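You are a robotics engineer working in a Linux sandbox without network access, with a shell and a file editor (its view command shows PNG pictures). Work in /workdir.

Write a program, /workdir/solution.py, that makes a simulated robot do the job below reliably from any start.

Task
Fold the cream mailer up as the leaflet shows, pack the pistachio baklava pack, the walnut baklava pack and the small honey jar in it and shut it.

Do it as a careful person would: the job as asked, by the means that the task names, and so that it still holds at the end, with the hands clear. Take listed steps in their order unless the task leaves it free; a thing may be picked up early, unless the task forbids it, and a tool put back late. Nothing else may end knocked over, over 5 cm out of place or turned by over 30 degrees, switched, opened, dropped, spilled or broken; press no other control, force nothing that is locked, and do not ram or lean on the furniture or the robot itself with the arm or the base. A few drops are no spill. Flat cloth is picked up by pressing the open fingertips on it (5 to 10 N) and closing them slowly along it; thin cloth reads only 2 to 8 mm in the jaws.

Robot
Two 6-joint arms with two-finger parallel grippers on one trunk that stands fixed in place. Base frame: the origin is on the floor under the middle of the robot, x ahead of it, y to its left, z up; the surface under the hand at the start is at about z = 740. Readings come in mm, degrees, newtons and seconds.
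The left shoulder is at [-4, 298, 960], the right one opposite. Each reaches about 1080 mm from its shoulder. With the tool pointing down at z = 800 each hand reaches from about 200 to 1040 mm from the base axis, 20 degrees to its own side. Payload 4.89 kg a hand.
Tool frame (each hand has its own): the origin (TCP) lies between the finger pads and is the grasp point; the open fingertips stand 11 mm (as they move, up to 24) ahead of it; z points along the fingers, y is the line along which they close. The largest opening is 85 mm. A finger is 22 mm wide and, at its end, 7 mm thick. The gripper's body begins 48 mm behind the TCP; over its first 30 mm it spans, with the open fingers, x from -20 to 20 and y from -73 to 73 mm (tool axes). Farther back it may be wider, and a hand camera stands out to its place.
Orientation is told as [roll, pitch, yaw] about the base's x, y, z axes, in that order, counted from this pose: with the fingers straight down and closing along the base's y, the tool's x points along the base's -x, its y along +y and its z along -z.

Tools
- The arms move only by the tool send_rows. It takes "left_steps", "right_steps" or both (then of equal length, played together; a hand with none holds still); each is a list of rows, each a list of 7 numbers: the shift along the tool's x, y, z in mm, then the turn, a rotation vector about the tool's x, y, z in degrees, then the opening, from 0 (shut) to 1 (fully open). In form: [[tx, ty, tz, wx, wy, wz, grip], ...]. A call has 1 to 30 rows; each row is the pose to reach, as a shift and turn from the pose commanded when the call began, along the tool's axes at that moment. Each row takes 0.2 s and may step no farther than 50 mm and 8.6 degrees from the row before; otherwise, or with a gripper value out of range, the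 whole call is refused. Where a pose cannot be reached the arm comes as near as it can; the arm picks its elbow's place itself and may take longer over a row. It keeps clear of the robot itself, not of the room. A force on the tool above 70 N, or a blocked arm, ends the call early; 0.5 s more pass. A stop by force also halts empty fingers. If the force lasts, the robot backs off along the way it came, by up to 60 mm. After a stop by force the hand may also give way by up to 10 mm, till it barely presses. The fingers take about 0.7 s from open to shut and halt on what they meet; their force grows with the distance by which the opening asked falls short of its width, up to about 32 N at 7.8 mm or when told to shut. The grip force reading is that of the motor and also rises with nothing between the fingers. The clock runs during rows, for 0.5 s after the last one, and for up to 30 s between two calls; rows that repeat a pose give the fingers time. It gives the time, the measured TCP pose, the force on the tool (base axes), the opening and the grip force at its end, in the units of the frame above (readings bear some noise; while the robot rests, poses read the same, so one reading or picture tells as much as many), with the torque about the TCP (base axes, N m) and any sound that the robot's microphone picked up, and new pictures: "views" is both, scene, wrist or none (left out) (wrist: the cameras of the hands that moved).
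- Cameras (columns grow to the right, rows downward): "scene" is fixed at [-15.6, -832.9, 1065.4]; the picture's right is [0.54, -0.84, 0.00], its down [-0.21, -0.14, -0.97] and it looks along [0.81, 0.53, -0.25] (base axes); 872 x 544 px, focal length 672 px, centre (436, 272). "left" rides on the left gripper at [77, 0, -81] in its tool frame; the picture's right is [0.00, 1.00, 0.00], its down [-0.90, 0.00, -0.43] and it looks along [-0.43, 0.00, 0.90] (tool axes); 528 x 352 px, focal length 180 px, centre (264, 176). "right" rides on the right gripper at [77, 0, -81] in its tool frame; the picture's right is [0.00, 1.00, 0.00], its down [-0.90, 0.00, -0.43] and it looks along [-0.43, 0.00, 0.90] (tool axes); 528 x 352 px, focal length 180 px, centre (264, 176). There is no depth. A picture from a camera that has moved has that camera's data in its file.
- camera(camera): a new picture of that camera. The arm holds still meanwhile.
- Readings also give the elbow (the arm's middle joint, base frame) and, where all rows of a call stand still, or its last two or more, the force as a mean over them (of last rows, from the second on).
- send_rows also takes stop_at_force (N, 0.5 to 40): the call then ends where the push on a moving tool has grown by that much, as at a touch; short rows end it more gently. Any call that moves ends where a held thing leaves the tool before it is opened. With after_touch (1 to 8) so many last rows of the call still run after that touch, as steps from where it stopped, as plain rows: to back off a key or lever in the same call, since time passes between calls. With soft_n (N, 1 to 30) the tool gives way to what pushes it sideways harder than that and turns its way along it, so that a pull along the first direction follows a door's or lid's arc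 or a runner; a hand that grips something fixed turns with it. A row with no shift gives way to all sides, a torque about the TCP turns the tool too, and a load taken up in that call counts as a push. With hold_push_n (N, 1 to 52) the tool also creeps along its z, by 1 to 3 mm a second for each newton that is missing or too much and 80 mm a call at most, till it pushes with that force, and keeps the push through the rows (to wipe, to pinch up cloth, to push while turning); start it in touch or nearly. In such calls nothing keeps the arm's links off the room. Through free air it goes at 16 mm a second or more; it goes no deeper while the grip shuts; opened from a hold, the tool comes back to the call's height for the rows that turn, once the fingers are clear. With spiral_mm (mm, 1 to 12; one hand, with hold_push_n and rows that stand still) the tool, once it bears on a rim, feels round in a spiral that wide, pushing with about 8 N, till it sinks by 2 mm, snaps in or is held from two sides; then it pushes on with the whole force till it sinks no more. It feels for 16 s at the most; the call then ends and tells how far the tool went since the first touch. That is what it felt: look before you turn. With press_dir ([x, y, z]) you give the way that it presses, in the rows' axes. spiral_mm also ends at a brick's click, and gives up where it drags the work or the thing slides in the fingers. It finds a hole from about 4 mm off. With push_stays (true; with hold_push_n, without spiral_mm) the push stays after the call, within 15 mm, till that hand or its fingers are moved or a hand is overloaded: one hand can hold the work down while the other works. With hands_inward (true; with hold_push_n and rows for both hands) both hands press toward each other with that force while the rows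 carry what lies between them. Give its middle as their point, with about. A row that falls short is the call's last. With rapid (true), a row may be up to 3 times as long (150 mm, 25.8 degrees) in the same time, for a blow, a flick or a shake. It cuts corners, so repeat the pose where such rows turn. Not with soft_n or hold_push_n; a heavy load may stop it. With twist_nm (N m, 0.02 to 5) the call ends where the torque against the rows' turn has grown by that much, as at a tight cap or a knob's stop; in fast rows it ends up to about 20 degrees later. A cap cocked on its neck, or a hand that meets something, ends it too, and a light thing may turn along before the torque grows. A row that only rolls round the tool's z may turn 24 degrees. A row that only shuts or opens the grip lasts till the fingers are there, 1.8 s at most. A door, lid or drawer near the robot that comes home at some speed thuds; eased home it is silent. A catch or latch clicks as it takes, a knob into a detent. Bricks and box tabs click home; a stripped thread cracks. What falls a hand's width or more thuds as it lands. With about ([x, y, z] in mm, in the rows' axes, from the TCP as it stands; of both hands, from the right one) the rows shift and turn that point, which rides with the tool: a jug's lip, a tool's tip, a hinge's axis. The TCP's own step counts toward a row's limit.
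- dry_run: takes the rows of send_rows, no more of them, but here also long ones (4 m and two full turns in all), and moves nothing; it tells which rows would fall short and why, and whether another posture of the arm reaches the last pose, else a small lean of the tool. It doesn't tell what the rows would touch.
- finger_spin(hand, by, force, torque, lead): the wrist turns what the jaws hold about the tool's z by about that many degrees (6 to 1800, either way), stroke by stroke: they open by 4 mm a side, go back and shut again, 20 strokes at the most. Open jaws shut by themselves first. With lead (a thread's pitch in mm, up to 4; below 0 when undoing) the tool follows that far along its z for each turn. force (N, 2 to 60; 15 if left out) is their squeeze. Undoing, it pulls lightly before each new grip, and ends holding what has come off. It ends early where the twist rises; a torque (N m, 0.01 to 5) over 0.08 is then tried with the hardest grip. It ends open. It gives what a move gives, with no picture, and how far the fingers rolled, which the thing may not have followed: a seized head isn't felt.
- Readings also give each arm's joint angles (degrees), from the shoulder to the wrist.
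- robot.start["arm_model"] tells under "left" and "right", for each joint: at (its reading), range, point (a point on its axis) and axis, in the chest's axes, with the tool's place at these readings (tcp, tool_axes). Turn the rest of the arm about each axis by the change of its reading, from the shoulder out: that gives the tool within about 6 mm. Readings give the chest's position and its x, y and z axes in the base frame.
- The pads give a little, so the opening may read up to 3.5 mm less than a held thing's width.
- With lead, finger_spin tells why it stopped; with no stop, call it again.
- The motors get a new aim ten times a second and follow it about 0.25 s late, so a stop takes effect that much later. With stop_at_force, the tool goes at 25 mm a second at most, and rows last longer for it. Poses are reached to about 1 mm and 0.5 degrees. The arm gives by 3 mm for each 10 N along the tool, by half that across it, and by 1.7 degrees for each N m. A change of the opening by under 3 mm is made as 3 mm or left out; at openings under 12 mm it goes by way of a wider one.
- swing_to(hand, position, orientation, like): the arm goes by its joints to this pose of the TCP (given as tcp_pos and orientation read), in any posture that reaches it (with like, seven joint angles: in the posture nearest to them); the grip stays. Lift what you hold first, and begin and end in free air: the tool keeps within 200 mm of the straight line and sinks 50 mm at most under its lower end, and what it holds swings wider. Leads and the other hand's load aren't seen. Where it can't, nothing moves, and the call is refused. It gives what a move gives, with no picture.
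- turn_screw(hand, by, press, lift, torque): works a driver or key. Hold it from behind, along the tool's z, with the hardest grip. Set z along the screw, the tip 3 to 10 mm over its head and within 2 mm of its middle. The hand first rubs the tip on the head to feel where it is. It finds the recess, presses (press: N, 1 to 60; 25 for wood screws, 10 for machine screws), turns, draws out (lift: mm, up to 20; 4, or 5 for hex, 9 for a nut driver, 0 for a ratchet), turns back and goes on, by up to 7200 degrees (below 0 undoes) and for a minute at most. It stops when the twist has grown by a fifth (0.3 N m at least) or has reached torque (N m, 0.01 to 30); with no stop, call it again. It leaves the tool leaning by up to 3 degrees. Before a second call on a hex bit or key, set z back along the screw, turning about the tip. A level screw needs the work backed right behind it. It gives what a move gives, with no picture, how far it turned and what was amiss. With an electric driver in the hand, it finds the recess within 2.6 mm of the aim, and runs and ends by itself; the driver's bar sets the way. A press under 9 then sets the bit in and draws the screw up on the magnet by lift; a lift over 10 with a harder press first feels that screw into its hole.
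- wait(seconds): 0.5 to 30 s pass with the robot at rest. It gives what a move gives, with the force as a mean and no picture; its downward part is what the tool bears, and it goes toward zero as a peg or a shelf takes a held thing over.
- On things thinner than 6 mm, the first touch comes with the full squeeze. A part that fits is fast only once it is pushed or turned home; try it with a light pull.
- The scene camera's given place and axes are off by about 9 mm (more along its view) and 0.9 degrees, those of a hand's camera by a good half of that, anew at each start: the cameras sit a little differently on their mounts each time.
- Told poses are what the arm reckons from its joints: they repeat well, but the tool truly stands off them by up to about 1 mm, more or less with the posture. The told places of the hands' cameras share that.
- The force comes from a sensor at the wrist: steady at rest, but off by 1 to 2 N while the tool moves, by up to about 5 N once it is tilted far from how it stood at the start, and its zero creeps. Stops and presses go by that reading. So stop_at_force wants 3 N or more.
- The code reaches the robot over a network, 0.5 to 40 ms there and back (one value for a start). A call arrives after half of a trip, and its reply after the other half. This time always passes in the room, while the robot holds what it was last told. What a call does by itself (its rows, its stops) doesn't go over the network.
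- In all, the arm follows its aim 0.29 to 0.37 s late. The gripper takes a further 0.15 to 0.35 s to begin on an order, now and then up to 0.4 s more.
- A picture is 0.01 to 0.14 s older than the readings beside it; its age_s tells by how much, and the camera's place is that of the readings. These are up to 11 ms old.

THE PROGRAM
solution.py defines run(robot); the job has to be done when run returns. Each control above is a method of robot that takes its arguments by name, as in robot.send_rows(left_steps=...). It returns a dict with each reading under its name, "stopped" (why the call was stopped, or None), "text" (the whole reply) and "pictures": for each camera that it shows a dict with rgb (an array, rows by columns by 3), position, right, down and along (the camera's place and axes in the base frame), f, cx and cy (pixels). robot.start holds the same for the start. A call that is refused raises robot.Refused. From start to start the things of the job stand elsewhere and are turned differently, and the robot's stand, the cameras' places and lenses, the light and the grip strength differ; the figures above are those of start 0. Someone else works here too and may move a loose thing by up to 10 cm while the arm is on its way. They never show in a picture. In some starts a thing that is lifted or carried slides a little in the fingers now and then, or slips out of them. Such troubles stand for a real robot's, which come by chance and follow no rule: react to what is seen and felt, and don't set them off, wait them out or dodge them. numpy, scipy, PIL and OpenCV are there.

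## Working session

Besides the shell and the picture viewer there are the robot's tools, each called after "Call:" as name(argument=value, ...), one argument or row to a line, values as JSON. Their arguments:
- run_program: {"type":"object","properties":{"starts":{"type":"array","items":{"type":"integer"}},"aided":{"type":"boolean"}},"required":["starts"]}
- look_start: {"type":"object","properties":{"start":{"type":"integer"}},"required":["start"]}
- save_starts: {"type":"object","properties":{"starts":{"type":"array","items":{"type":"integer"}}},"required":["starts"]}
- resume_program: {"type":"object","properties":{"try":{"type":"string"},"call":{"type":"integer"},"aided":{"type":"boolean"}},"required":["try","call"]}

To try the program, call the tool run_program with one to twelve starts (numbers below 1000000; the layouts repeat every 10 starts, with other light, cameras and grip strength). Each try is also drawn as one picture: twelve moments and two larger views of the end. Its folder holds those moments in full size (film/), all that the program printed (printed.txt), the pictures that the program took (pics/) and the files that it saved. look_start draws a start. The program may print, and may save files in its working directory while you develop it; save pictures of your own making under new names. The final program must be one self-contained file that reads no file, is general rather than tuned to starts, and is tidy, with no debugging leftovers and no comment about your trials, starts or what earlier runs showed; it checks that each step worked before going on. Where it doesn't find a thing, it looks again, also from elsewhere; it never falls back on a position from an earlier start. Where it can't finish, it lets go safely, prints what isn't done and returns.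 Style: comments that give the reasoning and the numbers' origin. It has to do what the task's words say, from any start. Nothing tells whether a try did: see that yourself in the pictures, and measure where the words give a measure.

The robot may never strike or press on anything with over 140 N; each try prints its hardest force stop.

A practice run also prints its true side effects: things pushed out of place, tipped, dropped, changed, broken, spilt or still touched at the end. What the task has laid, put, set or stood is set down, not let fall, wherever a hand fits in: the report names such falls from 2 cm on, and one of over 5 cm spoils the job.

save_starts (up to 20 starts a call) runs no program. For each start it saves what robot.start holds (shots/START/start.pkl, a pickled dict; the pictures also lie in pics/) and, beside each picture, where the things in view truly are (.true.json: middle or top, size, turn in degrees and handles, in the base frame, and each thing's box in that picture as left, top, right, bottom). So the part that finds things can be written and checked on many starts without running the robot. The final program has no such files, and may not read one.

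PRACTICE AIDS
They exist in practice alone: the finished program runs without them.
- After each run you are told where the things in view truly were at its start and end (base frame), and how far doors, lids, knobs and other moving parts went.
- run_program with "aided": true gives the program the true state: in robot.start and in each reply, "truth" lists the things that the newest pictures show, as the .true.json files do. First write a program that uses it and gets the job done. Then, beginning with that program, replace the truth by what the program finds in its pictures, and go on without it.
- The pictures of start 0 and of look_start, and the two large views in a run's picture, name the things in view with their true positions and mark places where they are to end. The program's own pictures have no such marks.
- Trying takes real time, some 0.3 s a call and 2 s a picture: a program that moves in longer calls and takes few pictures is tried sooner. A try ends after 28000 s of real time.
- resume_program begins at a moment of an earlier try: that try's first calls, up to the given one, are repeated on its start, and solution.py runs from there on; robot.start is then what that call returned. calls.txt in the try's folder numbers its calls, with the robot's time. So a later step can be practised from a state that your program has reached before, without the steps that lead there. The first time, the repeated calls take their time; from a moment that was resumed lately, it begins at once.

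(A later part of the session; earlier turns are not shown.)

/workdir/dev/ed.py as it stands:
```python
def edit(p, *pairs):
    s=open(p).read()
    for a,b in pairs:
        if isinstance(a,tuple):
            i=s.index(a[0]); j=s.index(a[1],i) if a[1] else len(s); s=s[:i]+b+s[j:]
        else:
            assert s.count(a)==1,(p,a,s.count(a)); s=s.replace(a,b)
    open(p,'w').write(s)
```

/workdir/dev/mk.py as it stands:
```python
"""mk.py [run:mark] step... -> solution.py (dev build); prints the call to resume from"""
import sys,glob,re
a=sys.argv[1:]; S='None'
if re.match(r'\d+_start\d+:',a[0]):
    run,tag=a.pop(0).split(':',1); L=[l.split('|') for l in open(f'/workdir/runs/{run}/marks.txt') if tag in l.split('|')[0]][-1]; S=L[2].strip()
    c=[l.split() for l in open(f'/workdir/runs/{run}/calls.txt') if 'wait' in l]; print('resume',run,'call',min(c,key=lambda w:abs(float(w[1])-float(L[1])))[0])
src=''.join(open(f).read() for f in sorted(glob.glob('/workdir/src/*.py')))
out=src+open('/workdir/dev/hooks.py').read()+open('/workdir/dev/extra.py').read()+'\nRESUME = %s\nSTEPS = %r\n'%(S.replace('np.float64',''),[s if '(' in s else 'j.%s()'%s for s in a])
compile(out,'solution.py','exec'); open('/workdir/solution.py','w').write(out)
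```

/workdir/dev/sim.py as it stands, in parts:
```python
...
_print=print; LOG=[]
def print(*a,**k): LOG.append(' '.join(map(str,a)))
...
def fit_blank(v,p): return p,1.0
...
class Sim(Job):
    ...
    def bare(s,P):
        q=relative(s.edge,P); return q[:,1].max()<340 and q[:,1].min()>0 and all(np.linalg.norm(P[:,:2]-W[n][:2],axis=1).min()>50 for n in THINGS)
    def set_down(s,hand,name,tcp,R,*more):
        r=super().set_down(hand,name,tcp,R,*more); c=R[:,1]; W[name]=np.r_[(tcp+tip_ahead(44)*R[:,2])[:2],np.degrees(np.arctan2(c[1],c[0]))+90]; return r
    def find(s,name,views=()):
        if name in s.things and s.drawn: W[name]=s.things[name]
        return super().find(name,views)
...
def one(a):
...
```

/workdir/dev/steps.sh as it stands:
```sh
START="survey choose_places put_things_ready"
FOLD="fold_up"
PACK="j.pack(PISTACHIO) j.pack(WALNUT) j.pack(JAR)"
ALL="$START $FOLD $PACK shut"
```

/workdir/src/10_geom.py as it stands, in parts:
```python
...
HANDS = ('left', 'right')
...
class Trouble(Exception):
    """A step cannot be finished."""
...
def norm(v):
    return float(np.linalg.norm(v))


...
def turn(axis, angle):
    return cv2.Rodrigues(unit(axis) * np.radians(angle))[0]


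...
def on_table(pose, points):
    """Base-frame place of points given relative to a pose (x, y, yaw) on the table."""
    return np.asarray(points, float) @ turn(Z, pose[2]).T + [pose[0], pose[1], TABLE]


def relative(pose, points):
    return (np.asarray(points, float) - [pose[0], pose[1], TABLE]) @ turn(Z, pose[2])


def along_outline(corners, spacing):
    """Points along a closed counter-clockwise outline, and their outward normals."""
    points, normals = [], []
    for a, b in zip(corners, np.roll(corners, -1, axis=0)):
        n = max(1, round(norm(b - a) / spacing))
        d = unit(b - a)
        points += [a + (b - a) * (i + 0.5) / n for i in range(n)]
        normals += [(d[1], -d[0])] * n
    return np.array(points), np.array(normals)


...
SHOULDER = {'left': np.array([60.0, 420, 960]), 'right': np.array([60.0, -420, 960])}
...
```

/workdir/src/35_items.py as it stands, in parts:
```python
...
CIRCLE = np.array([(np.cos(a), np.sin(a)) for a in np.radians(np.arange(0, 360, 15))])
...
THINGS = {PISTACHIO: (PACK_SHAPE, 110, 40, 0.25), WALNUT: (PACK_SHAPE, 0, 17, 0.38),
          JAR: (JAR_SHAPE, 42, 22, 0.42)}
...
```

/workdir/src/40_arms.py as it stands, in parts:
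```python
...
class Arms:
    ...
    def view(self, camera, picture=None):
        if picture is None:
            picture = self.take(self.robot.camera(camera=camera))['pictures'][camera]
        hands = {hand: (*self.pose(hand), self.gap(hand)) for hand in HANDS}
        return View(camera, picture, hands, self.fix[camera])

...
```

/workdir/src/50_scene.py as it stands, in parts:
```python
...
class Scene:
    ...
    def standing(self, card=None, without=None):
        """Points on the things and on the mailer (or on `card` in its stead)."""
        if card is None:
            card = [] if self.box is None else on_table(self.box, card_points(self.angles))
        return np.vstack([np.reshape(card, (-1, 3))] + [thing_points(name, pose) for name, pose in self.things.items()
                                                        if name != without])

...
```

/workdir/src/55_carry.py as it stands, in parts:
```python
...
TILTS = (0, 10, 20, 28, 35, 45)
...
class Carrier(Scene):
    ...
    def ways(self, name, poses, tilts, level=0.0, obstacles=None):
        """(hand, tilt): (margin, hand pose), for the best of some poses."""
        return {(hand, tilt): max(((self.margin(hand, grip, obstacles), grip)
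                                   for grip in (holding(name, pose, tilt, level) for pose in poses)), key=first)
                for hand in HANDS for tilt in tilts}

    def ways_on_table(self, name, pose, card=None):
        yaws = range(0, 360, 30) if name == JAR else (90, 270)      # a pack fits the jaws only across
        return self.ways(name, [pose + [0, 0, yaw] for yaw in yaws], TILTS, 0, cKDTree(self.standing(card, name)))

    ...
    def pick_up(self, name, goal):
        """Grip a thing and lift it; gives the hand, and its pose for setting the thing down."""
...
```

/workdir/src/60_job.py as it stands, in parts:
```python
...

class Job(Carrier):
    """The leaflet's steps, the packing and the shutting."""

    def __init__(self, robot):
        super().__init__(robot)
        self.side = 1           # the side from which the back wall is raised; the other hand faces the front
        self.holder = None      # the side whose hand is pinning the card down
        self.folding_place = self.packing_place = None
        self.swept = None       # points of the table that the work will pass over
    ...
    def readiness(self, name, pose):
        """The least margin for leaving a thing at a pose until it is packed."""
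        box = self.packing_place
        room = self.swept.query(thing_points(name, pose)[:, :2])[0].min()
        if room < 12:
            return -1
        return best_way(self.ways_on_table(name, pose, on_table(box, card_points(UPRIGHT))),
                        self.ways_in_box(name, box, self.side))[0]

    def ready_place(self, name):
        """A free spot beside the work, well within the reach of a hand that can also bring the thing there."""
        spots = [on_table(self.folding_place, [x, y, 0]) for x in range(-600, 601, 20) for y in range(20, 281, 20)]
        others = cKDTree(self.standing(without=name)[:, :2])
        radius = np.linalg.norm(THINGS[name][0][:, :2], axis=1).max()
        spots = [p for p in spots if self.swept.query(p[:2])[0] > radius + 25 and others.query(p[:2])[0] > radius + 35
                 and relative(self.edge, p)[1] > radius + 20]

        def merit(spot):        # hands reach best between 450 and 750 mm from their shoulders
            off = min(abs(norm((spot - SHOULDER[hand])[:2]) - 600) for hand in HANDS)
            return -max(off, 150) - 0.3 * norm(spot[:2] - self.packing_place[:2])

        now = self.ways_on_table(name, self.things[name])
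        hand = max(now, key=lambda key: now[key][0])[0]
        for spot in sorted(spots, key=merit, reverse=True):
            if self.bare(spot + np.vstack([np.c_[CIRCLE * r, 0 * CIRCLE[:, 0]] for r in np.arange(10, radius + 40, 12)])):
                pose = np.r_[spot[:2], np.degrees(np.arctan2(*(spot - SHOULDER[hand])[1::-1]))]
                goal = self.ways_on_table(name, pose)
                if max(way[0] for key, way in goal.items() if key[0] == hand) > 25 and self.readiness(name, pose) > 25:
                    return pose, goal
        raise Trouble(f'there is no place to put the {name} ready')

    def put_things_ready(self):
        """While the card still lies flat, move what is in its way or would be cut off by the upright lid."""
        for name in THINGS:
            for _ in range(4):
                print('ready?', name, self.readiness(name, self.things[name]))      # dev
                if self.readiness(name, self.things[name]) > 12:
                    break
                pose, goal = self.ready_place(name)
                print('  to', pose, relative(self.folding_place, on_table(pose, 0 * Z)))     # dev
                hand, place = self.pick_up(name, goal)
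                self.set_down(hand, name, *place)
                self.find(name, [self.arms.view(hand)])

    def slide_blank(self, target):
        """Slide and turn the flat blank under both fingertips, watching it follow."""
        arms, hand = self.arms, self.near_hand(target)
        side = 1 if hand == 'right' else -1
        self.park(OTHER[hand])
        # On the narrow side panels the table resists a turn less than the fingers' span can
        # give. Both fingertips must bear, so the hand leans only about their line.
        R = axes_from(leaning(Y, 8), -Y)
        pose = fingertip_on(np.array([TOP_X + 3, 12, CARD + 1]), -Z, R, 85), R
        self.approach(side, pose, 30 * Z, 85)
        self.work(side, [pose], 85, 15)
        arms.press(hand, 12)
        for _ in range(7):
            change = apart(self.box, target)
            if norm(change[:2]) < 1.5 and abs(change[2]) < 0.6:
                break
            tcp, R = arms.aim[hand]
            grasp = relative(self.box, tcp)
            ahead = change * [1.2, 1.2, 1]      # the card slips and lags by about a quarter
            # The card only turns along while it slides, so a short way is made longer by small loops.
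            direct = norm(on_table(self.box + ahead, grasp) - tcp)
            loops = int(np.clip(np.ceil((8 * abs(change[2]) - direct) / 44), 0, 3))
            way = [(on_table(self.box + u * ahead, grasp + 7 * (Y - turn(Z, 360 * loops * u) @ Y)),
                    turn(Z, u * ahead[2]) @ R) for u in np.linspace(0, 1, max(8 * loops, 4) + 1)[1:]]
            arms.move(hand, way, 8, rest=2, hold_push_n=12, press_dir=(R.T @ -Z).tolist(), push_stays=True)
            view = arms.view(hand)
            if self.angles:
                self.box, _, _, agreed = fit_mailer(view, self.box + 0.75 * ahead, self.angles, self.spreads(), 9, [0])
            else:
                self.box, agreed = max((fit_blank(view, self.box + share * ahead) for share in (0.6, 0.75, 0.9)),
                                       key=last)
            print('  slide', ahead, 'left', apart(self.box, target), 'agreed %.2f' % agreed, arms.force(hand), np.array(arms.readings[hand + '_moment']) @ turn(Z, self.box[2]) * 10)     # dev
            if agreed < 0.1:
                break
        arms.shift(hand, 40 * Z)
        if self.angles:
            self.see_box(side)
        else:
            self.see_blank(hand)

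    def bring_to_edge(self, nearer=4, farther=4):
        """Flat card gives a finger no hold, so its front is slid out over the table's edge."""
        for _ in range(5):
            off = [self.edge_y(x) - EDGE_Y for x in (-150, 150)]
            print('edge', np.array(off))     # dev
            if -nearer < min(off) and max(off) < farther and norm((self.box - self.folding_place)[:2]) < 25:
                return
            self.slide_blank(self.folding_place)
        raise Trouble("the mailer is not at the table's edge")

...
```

```bash
cd /workdir; cat > /tmp/d123.py <<'E'
import sys; sys.argv=['x']
exec(open('/workdir/dev/sim.py').read())
def rp(self,name):
        spots = [on_table(self.folding_place, [x, y, 0]) for x in range(-600, 601, 40) for y in range(20, 281, 40)]
        others = cKDTree(self.standing(without=name)[:, :2])
        radius = np.linalg.norm(THINGS[name][0][:, :2], axis=1).max()
        now = self.ways_on_table(name, self.things[name])
        _print({k:round(v[0]) for k,v in now.items()})
        for p in spots:
            if self.swept.query(p[:2])[0] > radius + 25 and others.query(p[:2])[0] > radius + 35 and relative(self.edge, p)[1] > radius + 20:
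                b=self.bare(p + np.vstack([np.c_[CIRCLE * r, 0 * CIRCLE[:, 0]] for r in np.arange(10, radius + 40, 12)]))
                out=[]
                for hand in HANDS:
                    pose = np.r_[p[:2], np.degrees(np.arctan2(*(p - SHOULDER[hand])[1::-1]))]
                    goal = self.ways_on_table(name, pose)
                    out+=[round(max(way[0] for key, way in goal.items() if key[0] == hand)), round(self.readiness(name, pose))]
                _print(relative(self.edge,p)[:2].round(),b,out)
        raise Trouble('x')
Sim.ready_place=rp
one('r123'); one('r135')
E
python3 /tmp/d123.py | cut -c1-250
```

```text
{('left', 0): -67, ('left', 10): -22, ('left', 20): 19, ('left', 28): 48, ('left', 35): 69, ('left', 45): 70, ('right', 0): 69, ('right', 10): 69, ('right', 20): 69, ('right', 28): 69, ('right', 35): 69, ('right', 45): 69}
[-620.   92.] True [-10, -41, -85, -82]
[-620.  132.] True [-46, -77, -98, -116]
[-620.  172.] True [-82, -113, -113, -143]
[-620.  212.] True [-118, -149, -128, -159]
[-620.  252.] True [-155, -186, -145, -176]
[-620.  292.] False [-192, -223, -163, -194]
[-580.   92.] True [4, -22, -47, -66]
[-580.  132.] True [-28, -59, -61, -91]
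[-580.  172.] True [-65, -96, -75, -106]
[-580.  212.] True [-102, -133, -92, -122]
[-580.  252.] True [-139, -170, -109, -140]
[-580.  292.] False [-176, -192, -127, -158]
[-540.   92.] False [11, -8, -9, -39]
[-540.  132.] False [-12, -43, -23, -54]
[-540.  212.] True [-87, -117, -55, -86]
[-540.  252.] True [-124, -141, -73, -104]
[-540.  292.] False [-162, -158, -92, -123]
[-500.  252.] True [-110, -107, -37, -68]
[-500.  292.] False [-148, -125, -57, -88]
[-460.  292.] False [-136, -92, -22, -53]
[-420.  292.] False [-126, -59, 12, -18]
[-380.  252.] False [-77, -20, 67, -11]
[-380.  292.] False [-116, -26, 46, -32]
[-340.  212.] False [-29, -12, 70, -19]
[-340.  252.] True [-68, -32, 70, -17]
[-340.  292.] False [-108, -26, 68, -39]
[-300.  132.] False [58, 28, 70, -3]
[-300.  172.] False [18, 2, 70, 2]
[-300.  212.] False [-21, -6, 70, -5]
[-300.  252.] True [-61, -16, 70, -14]
[-300.  292.] False [-101, -20, 70, -6]
[-260.  212.] False [-15, 0, 70, 1]
[-260.  252.] True [-55, 5, 70, 6]
[-260.  292.] False [-95, -12, 70, -12]
[-220.  292.] False [-91, 13, 70, 13]
[300. 292.] False [-159, 59, 70, 31]
[340.  92.] False [11, 59, 46, 43]
[340. 292.] False [-173, 31, 58, 31]
[380. 292.] False [-189, 31, 31, 31]
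[460.  92.] False [-46, 70, 70, 70]
[460. 292.] False [-222, 31, 31, 31]
[500.  92.] False [-67, 70, 70, 70]
[500. 252.] False [-206, 31, 31, 31]
[500. 292.] False [-241, 31, 31, 31]
[540.  92.] True [-90, 70, 70, 70]
[540. 132.] True [-123, 67, 67, 64]
[540. 172.] False [-157, 40, 64, 58]
[540. 212.] False [-191, 59, 49, 38]
[540. 252.] True [-225, 31, 31, 31]
[540. 292.] False [-260, 31, 31, 31]
[580.  92.] True [-113, 35, 34, 31]
[580. 132.] True [-146, 33, 70, 67]
[580. 172.] True [-179, 44, 70, 64]
[580. 212.] True [-212, 31, 56, 46]
[580. 252.] True [-246, 31, 31, 31]
[580. 292.] False [-280, 31, 31, 31]
r123 TROUBLE x at one/put_things_ready/rp cpu 4 draws 0 {'reach': 28, 'spin': 110, 'stray': 0, 'arm-arm': 108, 'arm-hand': 74}
{('left', 0): -122, ('left', 10): -88, ('left', 20): -55, ('left', 28): -32, ('left', 35): -14, ('left', 45): 1, ('right', 0): -84, ('right', 10): -84, ('right', 20): -86, ('right', 28): -88, ('right', 35): -90, ('right', 45): -94}
[-626.   92.] True [-13, -43, -90, -84]
[-626.  132.] True [-48, -79, -103, -118]
[-626.  172.] True [-84, -115, -118, -149]
[-626.  212.] True [-121, -151, -133, -164]
[-626.  252.] True [-157, -188, -150, -181]
[-626.  292.] False [-194, -225, -168, -199]
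[-586.   92.] True [2, -25, -52, -68]
[-586.  132.] True [-31, -61, -66, -96]
[-586.  172.] True [-67, -98, -81, -111]
[-586.  212.] True [-104, -135, -97, -127]
[-586.  252.] True [-141, -172, -114, -145]
[-586.  292.] False [-178, -197, -132, -163]
[-546.   92.] False [10, -9, -14, -45]
[-546.  132.] False [-14, -45, -28, -59]
[-546.  172.] False [-51, -82, -44, -74]
[-546.  212.] True [-89, -119, -60, -91]
[-546.  252.] True [-126, -146, -78, -109]
[-546.  292.] False [-164, -163, -97, -128]
[-506.   92.] False [17, -2, 24, -27]
[-506.  132.] False [0, -29, 9, -21]
[-506.  172.] False [-37, -67, -7, -37]
[-506.  212.] False [-74, -96, -24, -54]
[-506.  252.] True [-112, -112, -42, -73]
[-506.  292.] False [-150, -129, -62, -92]
[-466.   92.] False [24, 4, 61, -17]
[-466.  132.] False [7, -15, 46, -32]
[-466.  172.] False [-23, -46, 30, -21]
[-466.  212.] False [-61, -62, 0, -18]
[-466.  252.] True [-100, -78, -7, -37]
[-466.  292.] False [-138, -96, -27, -58]
[-426.   92.] False [30, 15, 70, -17]
[-426.  292.] False [-127, -63, 0, -23]
[334.  92.] True [13, 61, 48, 45]
[334. 132.] True [-23, 63, 43, 37]
[334. 172.] True [-60, 31, 51, 43]
[334. 212.] False [-97, 31, 67, 57]
[334. 252.] False [-134, 31, 31, 31]
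[334. 292.] False [-171, 31, 70, 31]
[374.  92.] True [-4, 46, 34, 31]
[374. 132.] True [-40, 52, 70, 67]
[374. 172.] True [-76, 50, 70, 64]
[374. 212.] True [-113, 31, 56, 46]
[374. 252.] True [-150, 31, 31, 31]
[374. 292.] False [-187, 31, 70, 31]
[414.  92.] True [-23, 70, 70, 70]
[414. 132.] True [-59, 39, 67, 64]
[414. 172.] True [-94, 55, 64, 58]
[414. 212.] True [-130, 31, 49, 38]
[414. 252.] True [-166, 31, 31, 31]
[414. 292.] False [-203, 31, 70, 31]
[454.  92.] True [-43, 70, 70, 70]
[454. 132.] True [-78, 67, 62, 59]
[454. 172.] True [-113, 46, 60, 54]
[454. 212.] True [-148, 31, 70, 61]
[454. 252.] True [-184, 31, 31, 31]
[454. 292.] False [-220, 31, 31, 31]
[494.  92.] True [-64, 70, 70, 70]
[494. 132.] True [-99, 66, 62, 59]
[494. 172.] True [-133, 64, 60, 54]
[494. 212.] True [-168, 31, 70, 61]
[494. 252.] True [-203, 31, 31, 31]
[494. 292.] False [-238, 31, 31, 31]
[534.  92.] True [-87, 70, 70, 70]
[534. 132.] True [-120, 67, 66, 63]
[534. 172.] True [-154, 40, 63, 57]
[534. 212.] True [-188, 59, 48, 38]
[534. 252.] True [-223, 31, 31, 31]
[534. 292.] False [-257, 31, 31, 31]
[574.  92.] True [-110, 34, 33, 31]
[574. 132.] True [-142, 32, 70, 67]
[574. 172.] True [-176, 43, 70, 64]
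[574. 212.] True [-209, 31, 55, 44]
[574. 252.] True [-243, 31, 31, 31]
[574. 292.] False [-278, 31, 31, 31]
r135 TROUBLE x at one/put_things_ready/rp cpu 5 draws 0 {'reach': 30, 'spin': 110, 'stray': 0, 'arm-arm': 161, 'arm-hand': 115}
```

```bash
cd /workdir; cat > /tmp/e2.py <<'E'
exec(open('dev/ed.py').read())
edit('src/60_job.py',
 (("    def ready_place(self, name):","    def slide_blank("),
'''    def ready_place(self, name):
        """Ways to put a thing on a free spot beside the work, from where it can be packed.

        Failing that, ways to put it where the other hand can take it over, or None.
        """
        spots = [on_table(self.folding_place, [x, y, 0]) for x in range(-600, 601, 20) for y in range(20, 281, 20)]
        others = cKDTree(self.standing(without=name)[:, :2])
        radius = np.linalg.norm(THINGS[name][0][:, :2], axis=1).max()
        patch = np.vstack([np.c_[CIRCLE * r, np.zeros(len(CIRCLE))] for r in np.arange(10, radius + 40, 12)])
        spots = [p for p in spots if self.swept.query(p[:2])[0] > radius + 25 and others.query(p[:2])[0] > radius + 35
                 and relative(self.edge, p)[1] > radius + 20 and self.bare(p + patch)]

        def merit(spot):        # hands reach best between 450 and 750 mm from their shoulders
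            off = min(abs(norm((spot - SHOULDER[hand])[:2]) - 600) for hand in HANDS)
            return -max(off, 150) - 0.3 * norm(spot[:2] - self.packing_place[:2])

        def margins(ways):
            return {hand: max(ways[hand, tilt][0] for tilt in TILTS) for hand in HANDS}

        now, handover = margins(self.ways_on_table(name, self.things[name])), None
        able = [hand for hand in HANDS if now[hand] >= min(15, max(now.values()))]
        for spot, hand in product(sorted(spots, key=merit, reverse=True), able):
            pose = np.r_[spot[:2], np.degrees(np.arctan2(*(spot - SHOULDER[hand])[1::-1]))]
            goal = self.ways_on_table(name, pose)
            if margins(goal)[hand] > 25 and self.readiness(name, pose) > 25:
                print('  to', pose, relative(self.folding_place, on_table(pose, 0 * Z)))     # dev
                return goal
            if handover is None and len(able) == 1 and min(margins(goal).values()) > 15:
                handover = goal
        return handover

    def put_things_ready(self):
        """While the card still lies flat, move what is in its way or would be cut off by the upright lid."""
        for name in list(THINGS) * 4:
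            print('ready?', name, self.readiness(name, self.things[name]))      # dev
            goal = None if self.readiness(name, self.things[name]) > 12 else self.ready_place(name)
            if goal is not None:
                hand, place = self.pick_up(name, goal)
                self.set_down(hand, name, *place)
                self.find(name, [self.arms.view(hand)])
        for name, pose in self.things.items():
            if self.readiness(name, pose) == IN_THE_WAY:
                raise Trouble(f'there is no place to put the {name} ready')

'''),
 ("            return -1\n        return best_way","            return IN_THE_WAY\n        return best_way"),
 ("class Job(Carrier):","IN_THE_WAY = -np.inf\n\n\nclass Job(Carrier):"))
E
python3 /tmp/e2.py; (python3 dev/sim.py r123 0 1 3 4 > /tmp/o1 2>&1 & python3 dev/sim.py r135 5 8 6 > /tmp/o2 2>&1; wait); cat /tmp/o1 /tmp/o2 | cut -c1-260; cat /tmp/simr123.log /tmp/simr135.log | cut -c1-250 | head -70
```

```text
r123 ok cpu 14 draws 1 {'reach': 22, 'spin': 37, 'stray': -178, 'arm-arm': 42, 'arm-hand': 52}
0 ok cpu 13 draws 0 {'reach': 6, 'spin': 37, 'stray': -81, 'arm-arm': 42, 'arm-hand': 52}
1 ok cpu 12 draws 0 {'reach': 9, 'spin': 38, 'stray': -131, 'arm-arm': 42, 'arm-hand': 52}
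3 ok cpu 14 draws 1 {'reach': 16, 'spin': 37, 'stray': -103, 'arm-arm': 42, 'arm-hand': 52}
4 ok cpu 14 draws 0 {'reach': 11, 'spin': 37, 'stray': -181, 'arm-arm': 42, 'arm-hand': 52}
r135 ok cpu 17 draws 2 {'reach': 9, 'spin': 38, 'stray': -133, 'arm-arm': 42, 'arm-hand': 52}
5 ok cpu 15 draws 0 {'reach': 16, 'spin': 37, 'stray': -143, 'arm-arm': 42, 'arm-hand': 52}
8 ok cpu 15 draws 0 {'reach': 9, 'spin': 38, 'stray': -170, 'arm-arm': 42, 'arm-hand': 52}
6 ok cpu 13 draws 0 {'reach': 33, 'spin': 38, 'stray': -167, 'arm-arm': 42, 'arm-hand': 52}
{'box': array([30., 85.]), 'edge': array([0., 0.]), 'pistachio baklava pack': array([-244.,  104.]), 'walnut baklava pack': array([-422.,  129.]), 'small honey jar': array([414., 188.])}
place (array([ 626.5, -282.8, -135. ]), 1) (24.063697921861376, np.float64(0.2679040473125168))
place (array([ 699.8, -327.8, -105. ]), 1) (27.870308090419257, 40)
ready? pistachio baklava pack -inf
  to [ 372.  -820.2  -52.1] [560. 200.   0.]
  pick pistachio baklava pack right 31.193773572150196 [ 0.  0. -1.]
  seen (array([ 835.7, -175.4,  -22.6]), 0.9) [0. 0. 0.]
  gap 44.0 0
  down [ 0.  0. -4.] [ 0.  0. 30.]
ready? walnut baklava pack 2.572386364398197
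  to [ 287.1 -707.1  -51.7] [540.  60.   0.]
  pick walnut baklava pack right -13.087396129719522 [ 0.3 -0.1 -0.9]
  draw walnut baklava pack right [-95.3 -55.    0. ] 30.757297845905786 18.75
  pick walnut baklava pack right 34.05729784590579 [ 0.  0. -1.]
  seen (array([ 883.7, -122.8,  -19.9]), 0.9) [0. 0. 0.]
  gap 44.0 0
  down [ 0.  0. -4.] [ 0.  0. 30.]
ready? small honey jar 31.358327383004053
ready? pistachio baklava pack 31.193773572150196
ready? walnut baklava pack 69.57055039041525
ready? small honey jar 31.358327383004053
ready? pistachio baklava pack 31.193773572150196
ready? walnut baklava pack 69.57055039041525
ready? small honey jar 31.358327383004053
ready? pistachio baklava pack 31.193773572150196
ready? walnut baklava pack 69.57055039041525
ready? small honey jar 31.358327383004053
edge [-102.1  -11.7]
  slide [-2.6 87.5 16.8] left [-0.6 20.4  6.7] agreed 1.00 [ 0.  0. 30.] [0. 0. 0.]
  slide [-0.7 24.5  6.7] left [-0.2  5.7  2.7] agreed 1.00 [ 0.  0. 30.] [0. 0. 0.]
  slide [-0.2  6.9  2.7] left [-0.   1.6  1.1] agreed 1.00 [ 0.  0. 30.] [0. 0. 0.]
  slide [-0.1  1.9  1.1] left [-0.   0.4  0.4] agreed 1.00 [ 0.  0. 30.] [0. 0. 0.]
edge [-1.5  0.8]
edge [-1.5  0.8]
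  pick pistachio baklava pack right 31.193773572150196 [ 0.  0. -1.]
  seen (array([ 372. , -820.2,  127.9]), 0.9) [0. 0. 0.]
  gap 44.0 0
  down [ 0.  0. -4.] [ 0.  0. 30.]
  pick walnut baklava pack right 69.57055039041525 [ 0.  0. -1.]
  seen (array([ 287.1, -707.1,  128.3]), 0.9) [0. 0. 0.]
  gap 44.0 0
  down [ 0.  0. -4.] [ 0.  0. 30.]
  pick small honey jar right 31.358327383004053 [ 0.  0. -1.]
  seen (array([ 430.2, -700.1, -226.8]), 0.9) [0. 0. 0.]
  gap 42.0 0
  down [ 0.  0. -4.] [ 0.  0. 30.]{'box': array([  4., 107.]), 'edge': array([0., 0.]), 'pistachio baklava pack': array([-437.,  116.]), 'walnut baklava pack': array([-341.,  199.]), 'small honey jar': array([226., 285.])}
place (array([ 630.4, -279. , -135. ]), 1) (23.17865511774221, 40)
place (array([ 703.6, -323.9, -105. ]), 1) (28.07713642516171, 40)
ready? pistachio baklava pack -24.499025688922742
  pick pistachio baklava pack left -12.343999164180234 [ 0.3 -0.7 -0.7]
  draw pistachio baklava pack right [-129.9  -75.     0. ] 30.5 18.75
  pick pistachio baklava pack right 61.464981838797925 [ 0.1 -0.2 -1. ]
  seen (array([ 850.5, -122.6, -248.6]), 0.9) [0. 0. 0.]
  gap 44.0 0
  down [ 0.  0. -4.] [ 0.  0. 30.]
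ready? walnut baklava pack -35.05615131817323
  to [ 503.1 -689.1  -31.3] [380. 200.   0.]
  pick walnut baklava pack right -35.05615131817323 [ 0.  0. -1.]
  draw walnut baklava pack right [-75.   0.   0.] 28.95040363166444 19.5
  pick walnut baklava pack right 31.20040363166444 [ 0.  0. -1.]
  seen (array([ 896.5, -174. , -255.8]), 0.9) [0. 0. 0.]
  gap 44.0 0
  down [ 0.  0. -4.] [ 0.  0. 30.]
ready? small honey jar 31.32790358312207
ready? pistachio baklava pack 66.36326112273277
ready? walnut baklava pack 31.20040363166444
ready? small honey jar 31.32790358312207
ready? pistachio baklava pack 66.36326112273277
ready? walnut baklava pack 31.20040363166444
ready? small honey jar 31.32790358312207
```

```bash
cd /workdir; cut -c1-200 runs/060_start30/log.txt | head -60; grep -n "slide\|^edge" runs/058_start2[38]/log.txt | head
```

```text
  slide [-91.6 125.7  -4.3] left [ 3.5 -6.8  0.6] agreed 0.04 [ 3.2 -2.4 10.2] [-1.4 -0.9 -0.5]
   ! stopped in row 3 (right hand): the held thing left the tool; the commanded pose is now the measured one
== j.slide_blank(j.folding_place) 72.8
  slide [-16.4  19.6  10.1] left [-8.8 11.9  5.9] agreed 0.23 [ 3.3  0.6 10.8] [-1.1  1.5 -1.4]
  slide [-10.5  14.3   5.9] left [-3.6  6.5  3.6] agreed 0.18 [ 1.8  0.2 10.8] [-0.3  1.6 -1.6]
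  slide [-4.4  7.8  3.6] left [-2.1  2.9  1.9] agreed 0.17 [ 4.   0.5 11.5] [-2.  -0.2 -0.7]
  slide [-2.5  3.5  1.9] left [-2.5  0.6  1.1] agreed 0.17 [ 3.9  0.  11.3] [-1.1 -0.3 -0.5]
  slide [-2.9  0.7  1.1] left [0.4 0.3 0.4] agreed 0.16 [ 5.   1.5 12. ] [-0.5 -0.6 -0.5]
   ! stopped in row 3 (right hand): the held thing left the tool; the commanded pose is now the measured one
== j.slide_blank(j.folding_place) 100.5
runs/058_start23/log.txt:28:edge [ -70.4 -109.6]
runs/058_start23/log.txt:30:edge [-1.4  1.1]
runs/058_start23/log.txt:35:edge [ 3.5 14.9]
runs/058_start23/log.txt:38:edge [0.5 0.4]
runs/058_start28/log.txt:28:edge [ -55.6 -103.7]
runs/058_start28/log.txt:30:edge [-0.7  1.5]
runs/058_start28/log.txt:35:edge [4.3 3.7]
```

```bash
cd /workdir; cat > /tmp/e3.py <<'E'
exec(open('dev/ed.py').read())
edit('src/60_job.py',
 ('''                self.box, agreed = max((fit_blank(view, self.box + share * ahead) for share in (0.6, 0.75, 0.9)),
                                       key=last)
''','''                guesses = [swung(self.box + share * ahead, arms.aim[hand][0], angle)
                           for share, angle in product((0.6, 0.75, 0.9), (0, 5, -5, 10, -10))]
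                self.box, agreed = max((fit_blank(view, guess) for guess in guesses), key=last)
'''),
 ("        for _ in range(5):\n            off = ","        for _ in range(7):\n            off = "))
edit('src/10_geom.py',
 ("def along_outline(",'''def swung(pose, pivot, angle):
    """A pose on the table, turned about an upright line through `pivot`."""
    return np.r_[(pivot + turn(Z, angle) @ (on_table(pose, np.zeros(3)) - pivot))[:2], pose[2] + angle]


def along_outline('''))
E
python3 /tmp/e3.py; python3 dev/sim.py 9; . dev/steps.sh; python3 dev/mk.py $ALL
```

```text
9 ok cpu 12 draws 0 {'reach': 33, 'spin': 67, 'stray': -267, 'arm-arm': 42, 'arm-hand': 52}
```

Call:
run_program(
  starts=[29,30,31,32],
  aided=true,
)

```text
start 29: the program ran to its end; ended at 748 s after 308 calls; force stops 0; side effects: none; picture: runs/061_start29/film.png
truly, at the start (base frame, mm): cream mailer middle [746.0, 281.0, 741.0], turned -82.0 degrees; pistachio baklava pack middle [931.0, 489.0, 754.0], turned 4.0 degrees; cream mailer inside top [750.0, 281.0, 743.0], turned -82.0 degrees; walnut baklava pack middle [735.0, 563.0, 754.0], turned 151.0 degrees; small honey jar middle [735.0, 10.0, 756.0], turned -177.0 degrees; cream mailer right front ear middle [677.0, 155.0, 741.0], turned to -0.0 degrees (shut 90.0, open 0.0); cream mailer right inner wall middle [772.0, 92.0, 741.0], turned to 0.0 degrees (shut 90.0, open 0.0); cream mailer right wall top middle [767.0, 125.0, 741.0], turned to 0.0 degrees (shut 90.0, open 0.0); cream mailer right outer wall middle [763.0, 158.0, 741.0], turned to -0.0 degrees (shut 90.0, open 0.0); cream mailer front wall middle [660.0, 269.0, 741.0], turned to 0.0 degrees (shut 90.0, open 0.0); cream mailer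 left front ear middle [645.0, 383.0, 741.0], turned to -0.0 degrees (shut 90.0, open 0.0); cream mailer right back ear middle [846.0, 179.0, 741.0], turned to 0.0 degrees (shut 90.0, open 0.0); cream mailer left wall top middle [724.0, 437.0, 741.0], turned to 0.0 degrees (shut 90.0, open 0.0); cream mailer left inner wall middle [719.0, 470.0, 741.0], turned to 0.0 degrees (shut 90.0, open 0.0); cream mailer left outer wall middle [728.0, 404.0, 741.0], turned to -0.0 degrees (shut 90.0, open 0.0); cream mailer back wall middle [832.0, 293.0, 741.0], turned to -0.0 degrees (shut 90.0, open 0.0)
truly, at the end (base frame, mm): cream mailer middle [689.0, 228.0, 741.0], turned -88.0 degrees; cream mailer front wall middle [633.0, 226.0, 772.0], turned to 89.5 degrees (shut 90.0, open 0.0); cream mailer tuck flap middle [636.0, 226.0, 771.0], turned to 88.1 degrees (shut 90.0, open 0.0); cream mailer left wall top middle [686.0, 318.0, 802.0], turned to 91.8 degrees (shut 90.0, open 0.0); cream mailer lid middle [690.0, 228.0, 800.0], turned to 91.5 degrees (shut 90.0, open 0.0); cream mailer left lid wing middle [687.0, 310.0, 778.0], turned to 89.0 degrees (shut 90.0, open 0.0); cream mailer left inner wall middle [686.0, 314.0, 772.0], turned to 87.5 degrees (shut 90.0, open 0.0); cream mailer left outer wall middle [686.0, 321.0, 772.0], turned to 89.6 degrees (shut 90.0, open 0.0); cream mailer right wall top middle [693.0, 138.0, 802.0], turned to 92.9 degrees (shut 90.0, open 0.0); cream mailer right lid wing middle [693.0, 146.0, 778.0], turned to 89.0 degrees (shut 90.0, open 0.0); cream mailer right inner wall middle [692.0, 142.0, 772.0], turned to 86.5 degrees (shut 90.0, open 0.0); cream mailer right outer wall middle [693.0, 134.0, 772.0], turned to 89.6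 degrees (shut 90.0, open 0.0); cream mailer back wall middle [745.0, 230.0, 772.0], turned to 90.9 degrees (shut 90.0, open 0.0)
truly, parts that move: cream mailer right front ear turns from 90 (shut) to 0 (open) degrees: -0 at the start, -31.1 to 163 on the way, 90 at the end; cream mailer right inner wall turns from 90 (shut) to 0 (open) degrees: 0 at the start, 0 to 108.6 on the way, 86.5 at the end; cream mailer right wall top turns from 90 (shut) to 0 (open) degrees: 0 at the start, 0 to 98.9 on the way, 92.9 at the end; cream mailer right outer wall turns from 90 (shut) to 0 (open) degrees: -0 at the start, -0 to 90.4 on the way, 89.6 at the end; cream mailer front wall turns from 90 (shut) to 0 (open) degrees: 0 at the start, 0 to 147.7 on the way, 89.5 at the end; cream mailer left front ear turns from 90 (shut) to 0 (open) degrees: -0 at the start, -31.1 to 164.9 on the way, 89.5 at the end; cream mailer right back ear turns from 90 (shut) to 0 (open) degrees: 0 at the start, -27.8 to 158.7 on the way, 89.5 at the end; cream mailer left wall top turns from 90 (shut) to 0 (open) degrees: 0 at the start, -0.1 to 98.3 on the way, 91.8 at the end

start 30: the program ran to its end; ended at 726 s after 309 calls; force stops 0; side effects: none; picture: runs/061_start30/film.png
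truly, at the start (base frame, mm): cream mailer middle [703.0, -388.0, 741.0], turned -131.0 degrees; pistachio baklava pack middle [865.0, -105.0, 754.0], turned -60.0 degrees; cream mailer inside top [706.0, -390.0, 743.0], turned -131.0 degrees; walnut baklava pack middle [1039.0, -184.0, 754.0], turned -22.0 degrees; small honey jar middle [434.0, -520.0, 756.0], turned 113.0 degrees; cream mailer right inner wall middle [579.0, -533.0, 741.0], turned to 0.0 degrees (shut 90.0, open 0.0); cream mailer right wall top middle [600.0, -508.0, 741.0], turned to 0.0 degrees (shut 90.0, open 0.0); cream mailer right front ear middle [563.0, -419.0, 741.0], turned to -0.0 degrees (shut 90.0, open 0.0); cream mailer right outer wall middle [623.0, -482.0, 741.0], turned to -0.0 degrees (shut 90.0, open 0.0); cream mailer right back ear middle [693.0, -531.0, 741.0], turned to 0.0 degrees (shut 90.0, open 0.0); cream mailer front wall middle [638.0, -331.0, 741.0], turned to 0.0 degrees (shut 90.0, open 0.0); cream mailer right lid wing middle [767.0, -580.0, 741.0], turned to 0.0 degrees (shut 90.0, open 0.0); cream mailer back wall middle [769.0, -445.0, 741.0], turned to -0.0 degrees (shut 90.0, open 0.0); cream mailer left front ear middle [713.0, -245.0, 741.0], turned to -0.0 degrees (shut 90.0, open 0.0)
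truly, at the end (base frame, mm): cream mailer middle [707.0, -314.0, 741.0], turned -106.0 degrees; pistachio baklava pack middle [727.0, -268.0, 757.0], turned -15.0 degrees; cream mailer inside top [711.0, -315.0, 743.0], turned -106.0 degrees; walnut baklava pack middle [710.0, -311.0, 757.0], turned -15.0 degrees; small honey jar middle [673.0, -352.0, 759.0], turned -146.0 degrees; cream mailer right wall top middle [682.0, -400.0, 802.0], turned to 92.5 degrees (shut 90.0, open 0.0); cream mailer front wall middle [653.0, -298.0, 772.0], turned to 89.5 degrees (shut 90.0, open 0.0); cream mailer tuck flap middle [656.0, -299.0, 771.0], turned to 88.1 degrees (shut 90.0, open 0.0); cream mailer right lid wing middle [685.0, -393.0, 778.0], turned to 89.0 degrees (shut 90.0, open 0.0); cream mailer lid middle [708.0, -314.0, 800.0], turned to 91.5 degrees (shut 90.0, open 0.0); cream mailer right outer wall middle [681.0, -404.0, 772.0], turned to 89.6 degrees (shut 90.0, open 0.0); cream mailer right inner wall middle [683.0, -397.0, 772.0], turned to 86.8 degrees (shut 90.0, open 0.0); cream mailer left wall top middle [732.0, -227.0, 802.0], turned to 93.0 degrees (shut 90.0, open 0.0); cream mailer left lid wing middle [731.0, -235.0, 778.0], turned to 89.0 degrees (shut 90.0, open 0.0); cream mailer left inner wall middle [731.0, -231.0, 772.0], turned to 86.4 degrees (shut 90.0, open 0.0); cream mailer back wall middle [761.0, -329.0, 772.0], turned to 90.9 degrees (shut 90.0, open 0.0)
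truly, parts that move: cream mailer right inner wall turns from 90 (shut) to 0 (open) degrees: 0 at the start, 0 to 106.8 on the way, 86.8 at the end; cream mailer right wall top turns from 90 (shut) to 0 (open) degrees: 0 at the start, 0 to 98.8 on the way, 92.5 at the end; cream mailer right front ear turns from 90 (shut) to 0 (open) degrees: -0 at the start, -46.7 to 162.7 on the way, 89.5 at the end; cream mailer right outer wall turns from 90 (shut) to 0 (open) degrees: -0 at the start, -0 to 90.4 on the way, 89.6 at the end; cream mailer right back ear turns from 90 (shut) to 0 (open) degrees: 0 at the start, -50.3 to 159.9 on the way, 89.5 at the end; cream mailer front wall turns from 90 (shut) to 0 (open) degrees: 0 at the start, 0 to 151.5 on the way, 89.5 at the end; cream mailer right lid wing turns from 90 (shut) to 0 (open) degrees: 0 at the start, 0 to 93.4 on the way, 89 at the end; cream mailer back wall turns from 90 (shut) to 0 (open) degrees: -0 at the start, -1.4 to 152.5 on the way, 90.9 at the end

start 31: the program ran to its end; ended at 749 s after 314 calls; force stops 0; side effects: none; picture: runs/061_start31/film.png
truly, at the start (base frame, mm): cream mailer middle [747.0, -359.0, 741.0], turned -119.0 degrees; pistachio baklava pack middle [940.0, -162.0, 754.0], turned 164.0 degrees; cream mailer inside top [750.0, -361.0, 743.0], turned -119.0 degrees; walnut baklava pack middle [988.0, -287.0, 754.0], turned -177.0 degrees; small honey jar middle [407.0, -549.0, 756.0], turned 0.0 degrees; cream mailer right front ear middle [616.0, -418.0, 741.0], turned to -0.0 degrees (shut 90.0, open 0.0); cream mailer right inner wall middle [654.0, -526.0, 741.0], turned to 0.0 degrees (shut 90.0, open 0.0); cream mailer right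 wall top middle [670.0, -497.0, 741.0], turned to 0.0 degrees (shut 90.0, open 0.0); cream mailer right outer wall middle [687.0, -468.0, 741.0], turned to -0.0 degrees (shut 90.0, open 0.0); cream mailer front wall middle [671.0, -317.0, 741.0], turned to 0.0 degrees (shut 90.0, open 0.0); cream mailer right back ear middle [766.0, -501.0, 741.0], turned to 0.0 degrees (shut 90.0, open 0.0); cream mailer left front ear middle [728.0, -217.0, 741.0], turned to -0.0 degrees (shut 90.0, open 0.0)
truly, at the end (base frame, mm): cream mailer middle [705.0, -319.0, 741.0], turned -106.0 degrees; pistachio baklava pack middle [720.0, -273.0, 757.0], turned 163.0 degrees; cream mailer inside top [709.0, -320.0, 743.0], turned -106.0 degrees; walnut baklava pack middle [704.0, -314.0, 757.0], turned 163.0 degrees; small honey jar middle [676.0, -358.0, 759.0], turned 103.0 degrees; cream mailer right wall top middle [679.0, -406.0, 802.0], turned to 92.0 degrees (shut 90.0, open 0.0); cream mailer front wall middle [650.0, -303.0, 772.0], turned to 89.5 degrees (shut 90.0, open 0.0); cream mailer tuck flap middle [653.0, -304.0, 771.0], turned to 88.1 degrees (shut 90.0, open 0.0); cream mailer lid middle [705.0, -319.0, 800.0], turned to 91.5 degrees (shut 90.0, open 0.0); cream mailer right lid wing middle [683.0, -399.0, 778.0], turned to 89.0 degrees (shut 90.0, open 0.0); cream mailer right outer wall middle [679.0, -409.0, 772.0], turned to 89.6 degrees (shut 90.0, open 0.0); cream mailer right inner wall middle [681.0, -402.0, 772.0], turned to 87.3 degrees (shut 90.0, open 0.0); cream mailer left wall top middle [730.0, -233.0, 802.0], turned to 92.7 degrees (shut 90.0, open 0.0); cream mailer left lid wing middle [729.0, -240.0, 778.0], turned to 89.0 degrees (shut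 90.0, open 0.0); cream mailer left inner wall middle [729.0, -236.0, 772.0], turned to 86.6 degrees (shut 90.0, open 0.0); cream mailer back wall middle [759.0, -335.0, 772.0], turned to 90.9 degrees (shut 90.0, open 0.0)
truly, parts that move: cream mailer right front ear turns from 90 (shut) to 0 (open) degrees: -0 at the start, -46.9 to 160.8 on the way, 89.5 at the end; cream mailer right inner wall turns from 90 (shut) to 0 (open) degrees: 0 at the start, -0.1 to 110.6 on the way, 87.3 at the end; cream mailer right wall top turns from 90 (shut) to 0 (open) degrees: 0 at the start, 0 to 99 on the way, 92 at the end; cream mailer right outer wall turns from 90 (shut) to 0 (open) degrees: -0 at the start, -0 to 90.4 on the way, 89.6 at the end; cream mailer front wall turns from 90 (shut) to 0 (open) degrees: 0 at the start, 0 to 151.5 on the way, 89.5 at the end; cream mailer right back ear turns from 90 (shut) to 0 (open) degrees: 0 at the start, -50.9 to 161.1 on the way, 89.5 at the end; cream mailer left front ear turns from 90 (shut) to 0 (open) degrees: -0 at the start, -46.9 to 161.1 on the way, 89.5 at the end; cream mailer back wall turns from 90 (shut) to 0 (open) degrees: -0 at the start, -1.4 to 152.6 on the way, 90.9 at the end

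start 32: the program ran to its end; ended at 122 s after 65 calls; force stops 0; side effects: none; picture: runs/061_start32/film.png
truly, at the start (base frame, mm): cream mailer middle [796.0, 337.0, 741.0], turned -107.0 degrees; pistachio baklava pack middle [742.0, 548.0, 754.0], turned -100.0 degrees; cream mailer inside top [799.0, 336.0, 743.0], turned -107.0 degrees; walnut baklava pack middle [858.0, 596.0, 754.0], turned 177.0 degrees; small honey jar middle [963.0, -67.0, 756.0], turned 180.0 degrees; cream mailer right inner wall middle [738.0, 155.0, 741.0], turned to 0.0 degrees (shut 90.0, open 0.0); cream mailer front wall middle [713.0, 363.0, 741.0], turned to 0.0 degrees (shut 90.0, open 0.0); cream mailer right wall top middle [748.0, 186.0, 741.0], turned to 0.0 degrees (shut 90.0, open 0.0); cream mailer right front ear middle [680.0, 253.0, 741.0], turned to -0.0 degrees (shut 90.0, open 0.0)
truly, at the end (base frame, mm): cream mailer middle [796.0, 337.0, 741.0], turned -107.0 degrees; pistachio baklava pack middle [835.0, -123.0, 754.0], turned 145.0 degrees; cream mailer inside top [799.0, 336.0, 743.0], turned -107.0 degrees; walnut baklava pack middle [858.0, 596.0, 754.0], turned 177.0 degrees; small honey jar middle [732.0, 681.0, 756.0], turned -64.0 degrees; cream mailer front wall middle [713.0, 363.0, 741.0], turned to 0.0 degrees (shut 90.0, open 0.0); cream mailer right front ear middle [680.0, 253.0, 741.0], turned to -0.0 degrees (shut 90.0, open 0.0); cream mailer left front ear middle [748.0, 472.0, 741.0], turned to -0.0 degrees (shut 90.0, open 0.0); cream mailer right outer wall middle [759.0, 219.0, 741.0], turned to -0.0 degrees (shut 90.0, open 0.0); cream mailer right wall top middle [748.0, 186.0, 741.0], turned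 to 0.0 degrees (shut 90.0, open 0.0); cream mailer right inner wall middle [738.0, 155.0, 741.0], turned to 0.0 degrees (shut 90.0, open 0.0)
truly, parts that move: cream mailer right inner wall turns from 90 (shut) to 0 (open) degrees: 0 at the start, 0 to 0 on the way, 0 at the end; cream mailer front wall turns from 90 (shut) to 0 (open) degrees: 0 at the start, 0 to 0 on the way, 0 at the end; cream mailer right wall top turns from 90 (shut) to 0 (open) degrees: 0 at the start, 0 to 0 on the way, 0 at the end; cream mailer right front ear turns from 90 (shut) to 0 (open) degrees: -0 at the start, -0 to -0 on the way, -0 at the end; cream mailer left front ear turns from 90 (shut) to 0 (open) degrees: -0 at the start, -0 to -0 on the way, -0 at the end; cream mailer right outer wall turns from 90 (shut) to 0 (open) degrees: -0 at the start, -0 to -0 on the way, -0 at the end; cream mailer left outer wall turns from 90 (shut) to 0 (open) degrees: -0 at the start, -0 to -0 on the way, -0 at the end; cream mailer right back ear turns from 90 (shut) to 0 (open) degrees: 0 at the start, 0 to 0 on the way, 0 at the end
TROUBLE j.put_things_ready() the right hand does not get where it should
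```

```bash
cd /workdir; cut -c1-260 runs/061_start32/log.txt; tail -15 runs/061_start32/calls.txt | cut -c1-200
```

```text
== j.survey() 26.4
place (array([693.1, 136.7, -89.7]), -1) (58.79800067795293, np.float64(6.016637454064052))
place (array([737.6, 136.9, -89.7]), -1) (80.0, 40)
== j.choose_places() 28.4
ready? pistachio baklava pack -inf
  to [ 834.5 -122.6  -35. ] [260. 140.   0.]
  pick pistachio baklava pack left 60.26546988062555 [ 0.1  0.5 -0.9]
  seen (array([741.5, 548.2,  79.5]), np.float64(0.9497923283655021)) [ 1.3 -0.8 -2.2]
  gap 44.2 42.7
  held 0 off (tool) [-0.2  0.2  0.1] tilt 0
   ! stopped in row 6 (left hand): the force on the tool changed by as much as was asked; the commanded pose now lies on the row's line, as far along as the tool got
  down [0.6 0.3 0.5] [ 0.5  1.5 -1.2]
ready? walnut baklava pack 69.50221940918486
ready? small honey jar -18.640509991064818
  to [730.3 676.9  21. ] [-540.   40.    0.]
  pick small honey jar left 33.235244257058135 [ 0.6 -0.4 -0.7]
  seen (array([959.7, -64.9,   0. ]), np.float64(0.6678020059796153)) [-4.5  0.8  0. ]
  gap 35.2 0.1
  pick small honey jar left 18.88624762494885 [ 0.6 -0.4 -0.7]
  seen (array([1010.7,    5.2,    0. ]), np.float64(0.63214227996233)) [-2.3  2.   0. ]
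  gap 41.9 42.2
  held 1 off (tool) [-2.3 -0.8  3.6] tilt 1
   ! stopped in row 6 (left hand): the force on the tool changed by as much as was asked; the commanded pose now lies on the row's line, as far along as the tool got
  down [-0.2  0.1  1.1] [-1.8 -0.4  1.6]
TROUBLE j.put_things_ready() the right hand does not get where it should
51 90.6 s camera
52 92.6 s send_rows
53 94.5 s send_rows
54 96.1 s send_rows
55 98.0 s send_rows
56 98.0 s camera
57 101.6 s send_rows
58 105.5 s send_rows
59 107.1 s send_rows
60 108.0 s send_rows
61 109.2 s send_rows
62 110.4 s send_rows
63 114.3 s send_rows
64 120.5 s send_rows
65 121.8 s send_rows
```

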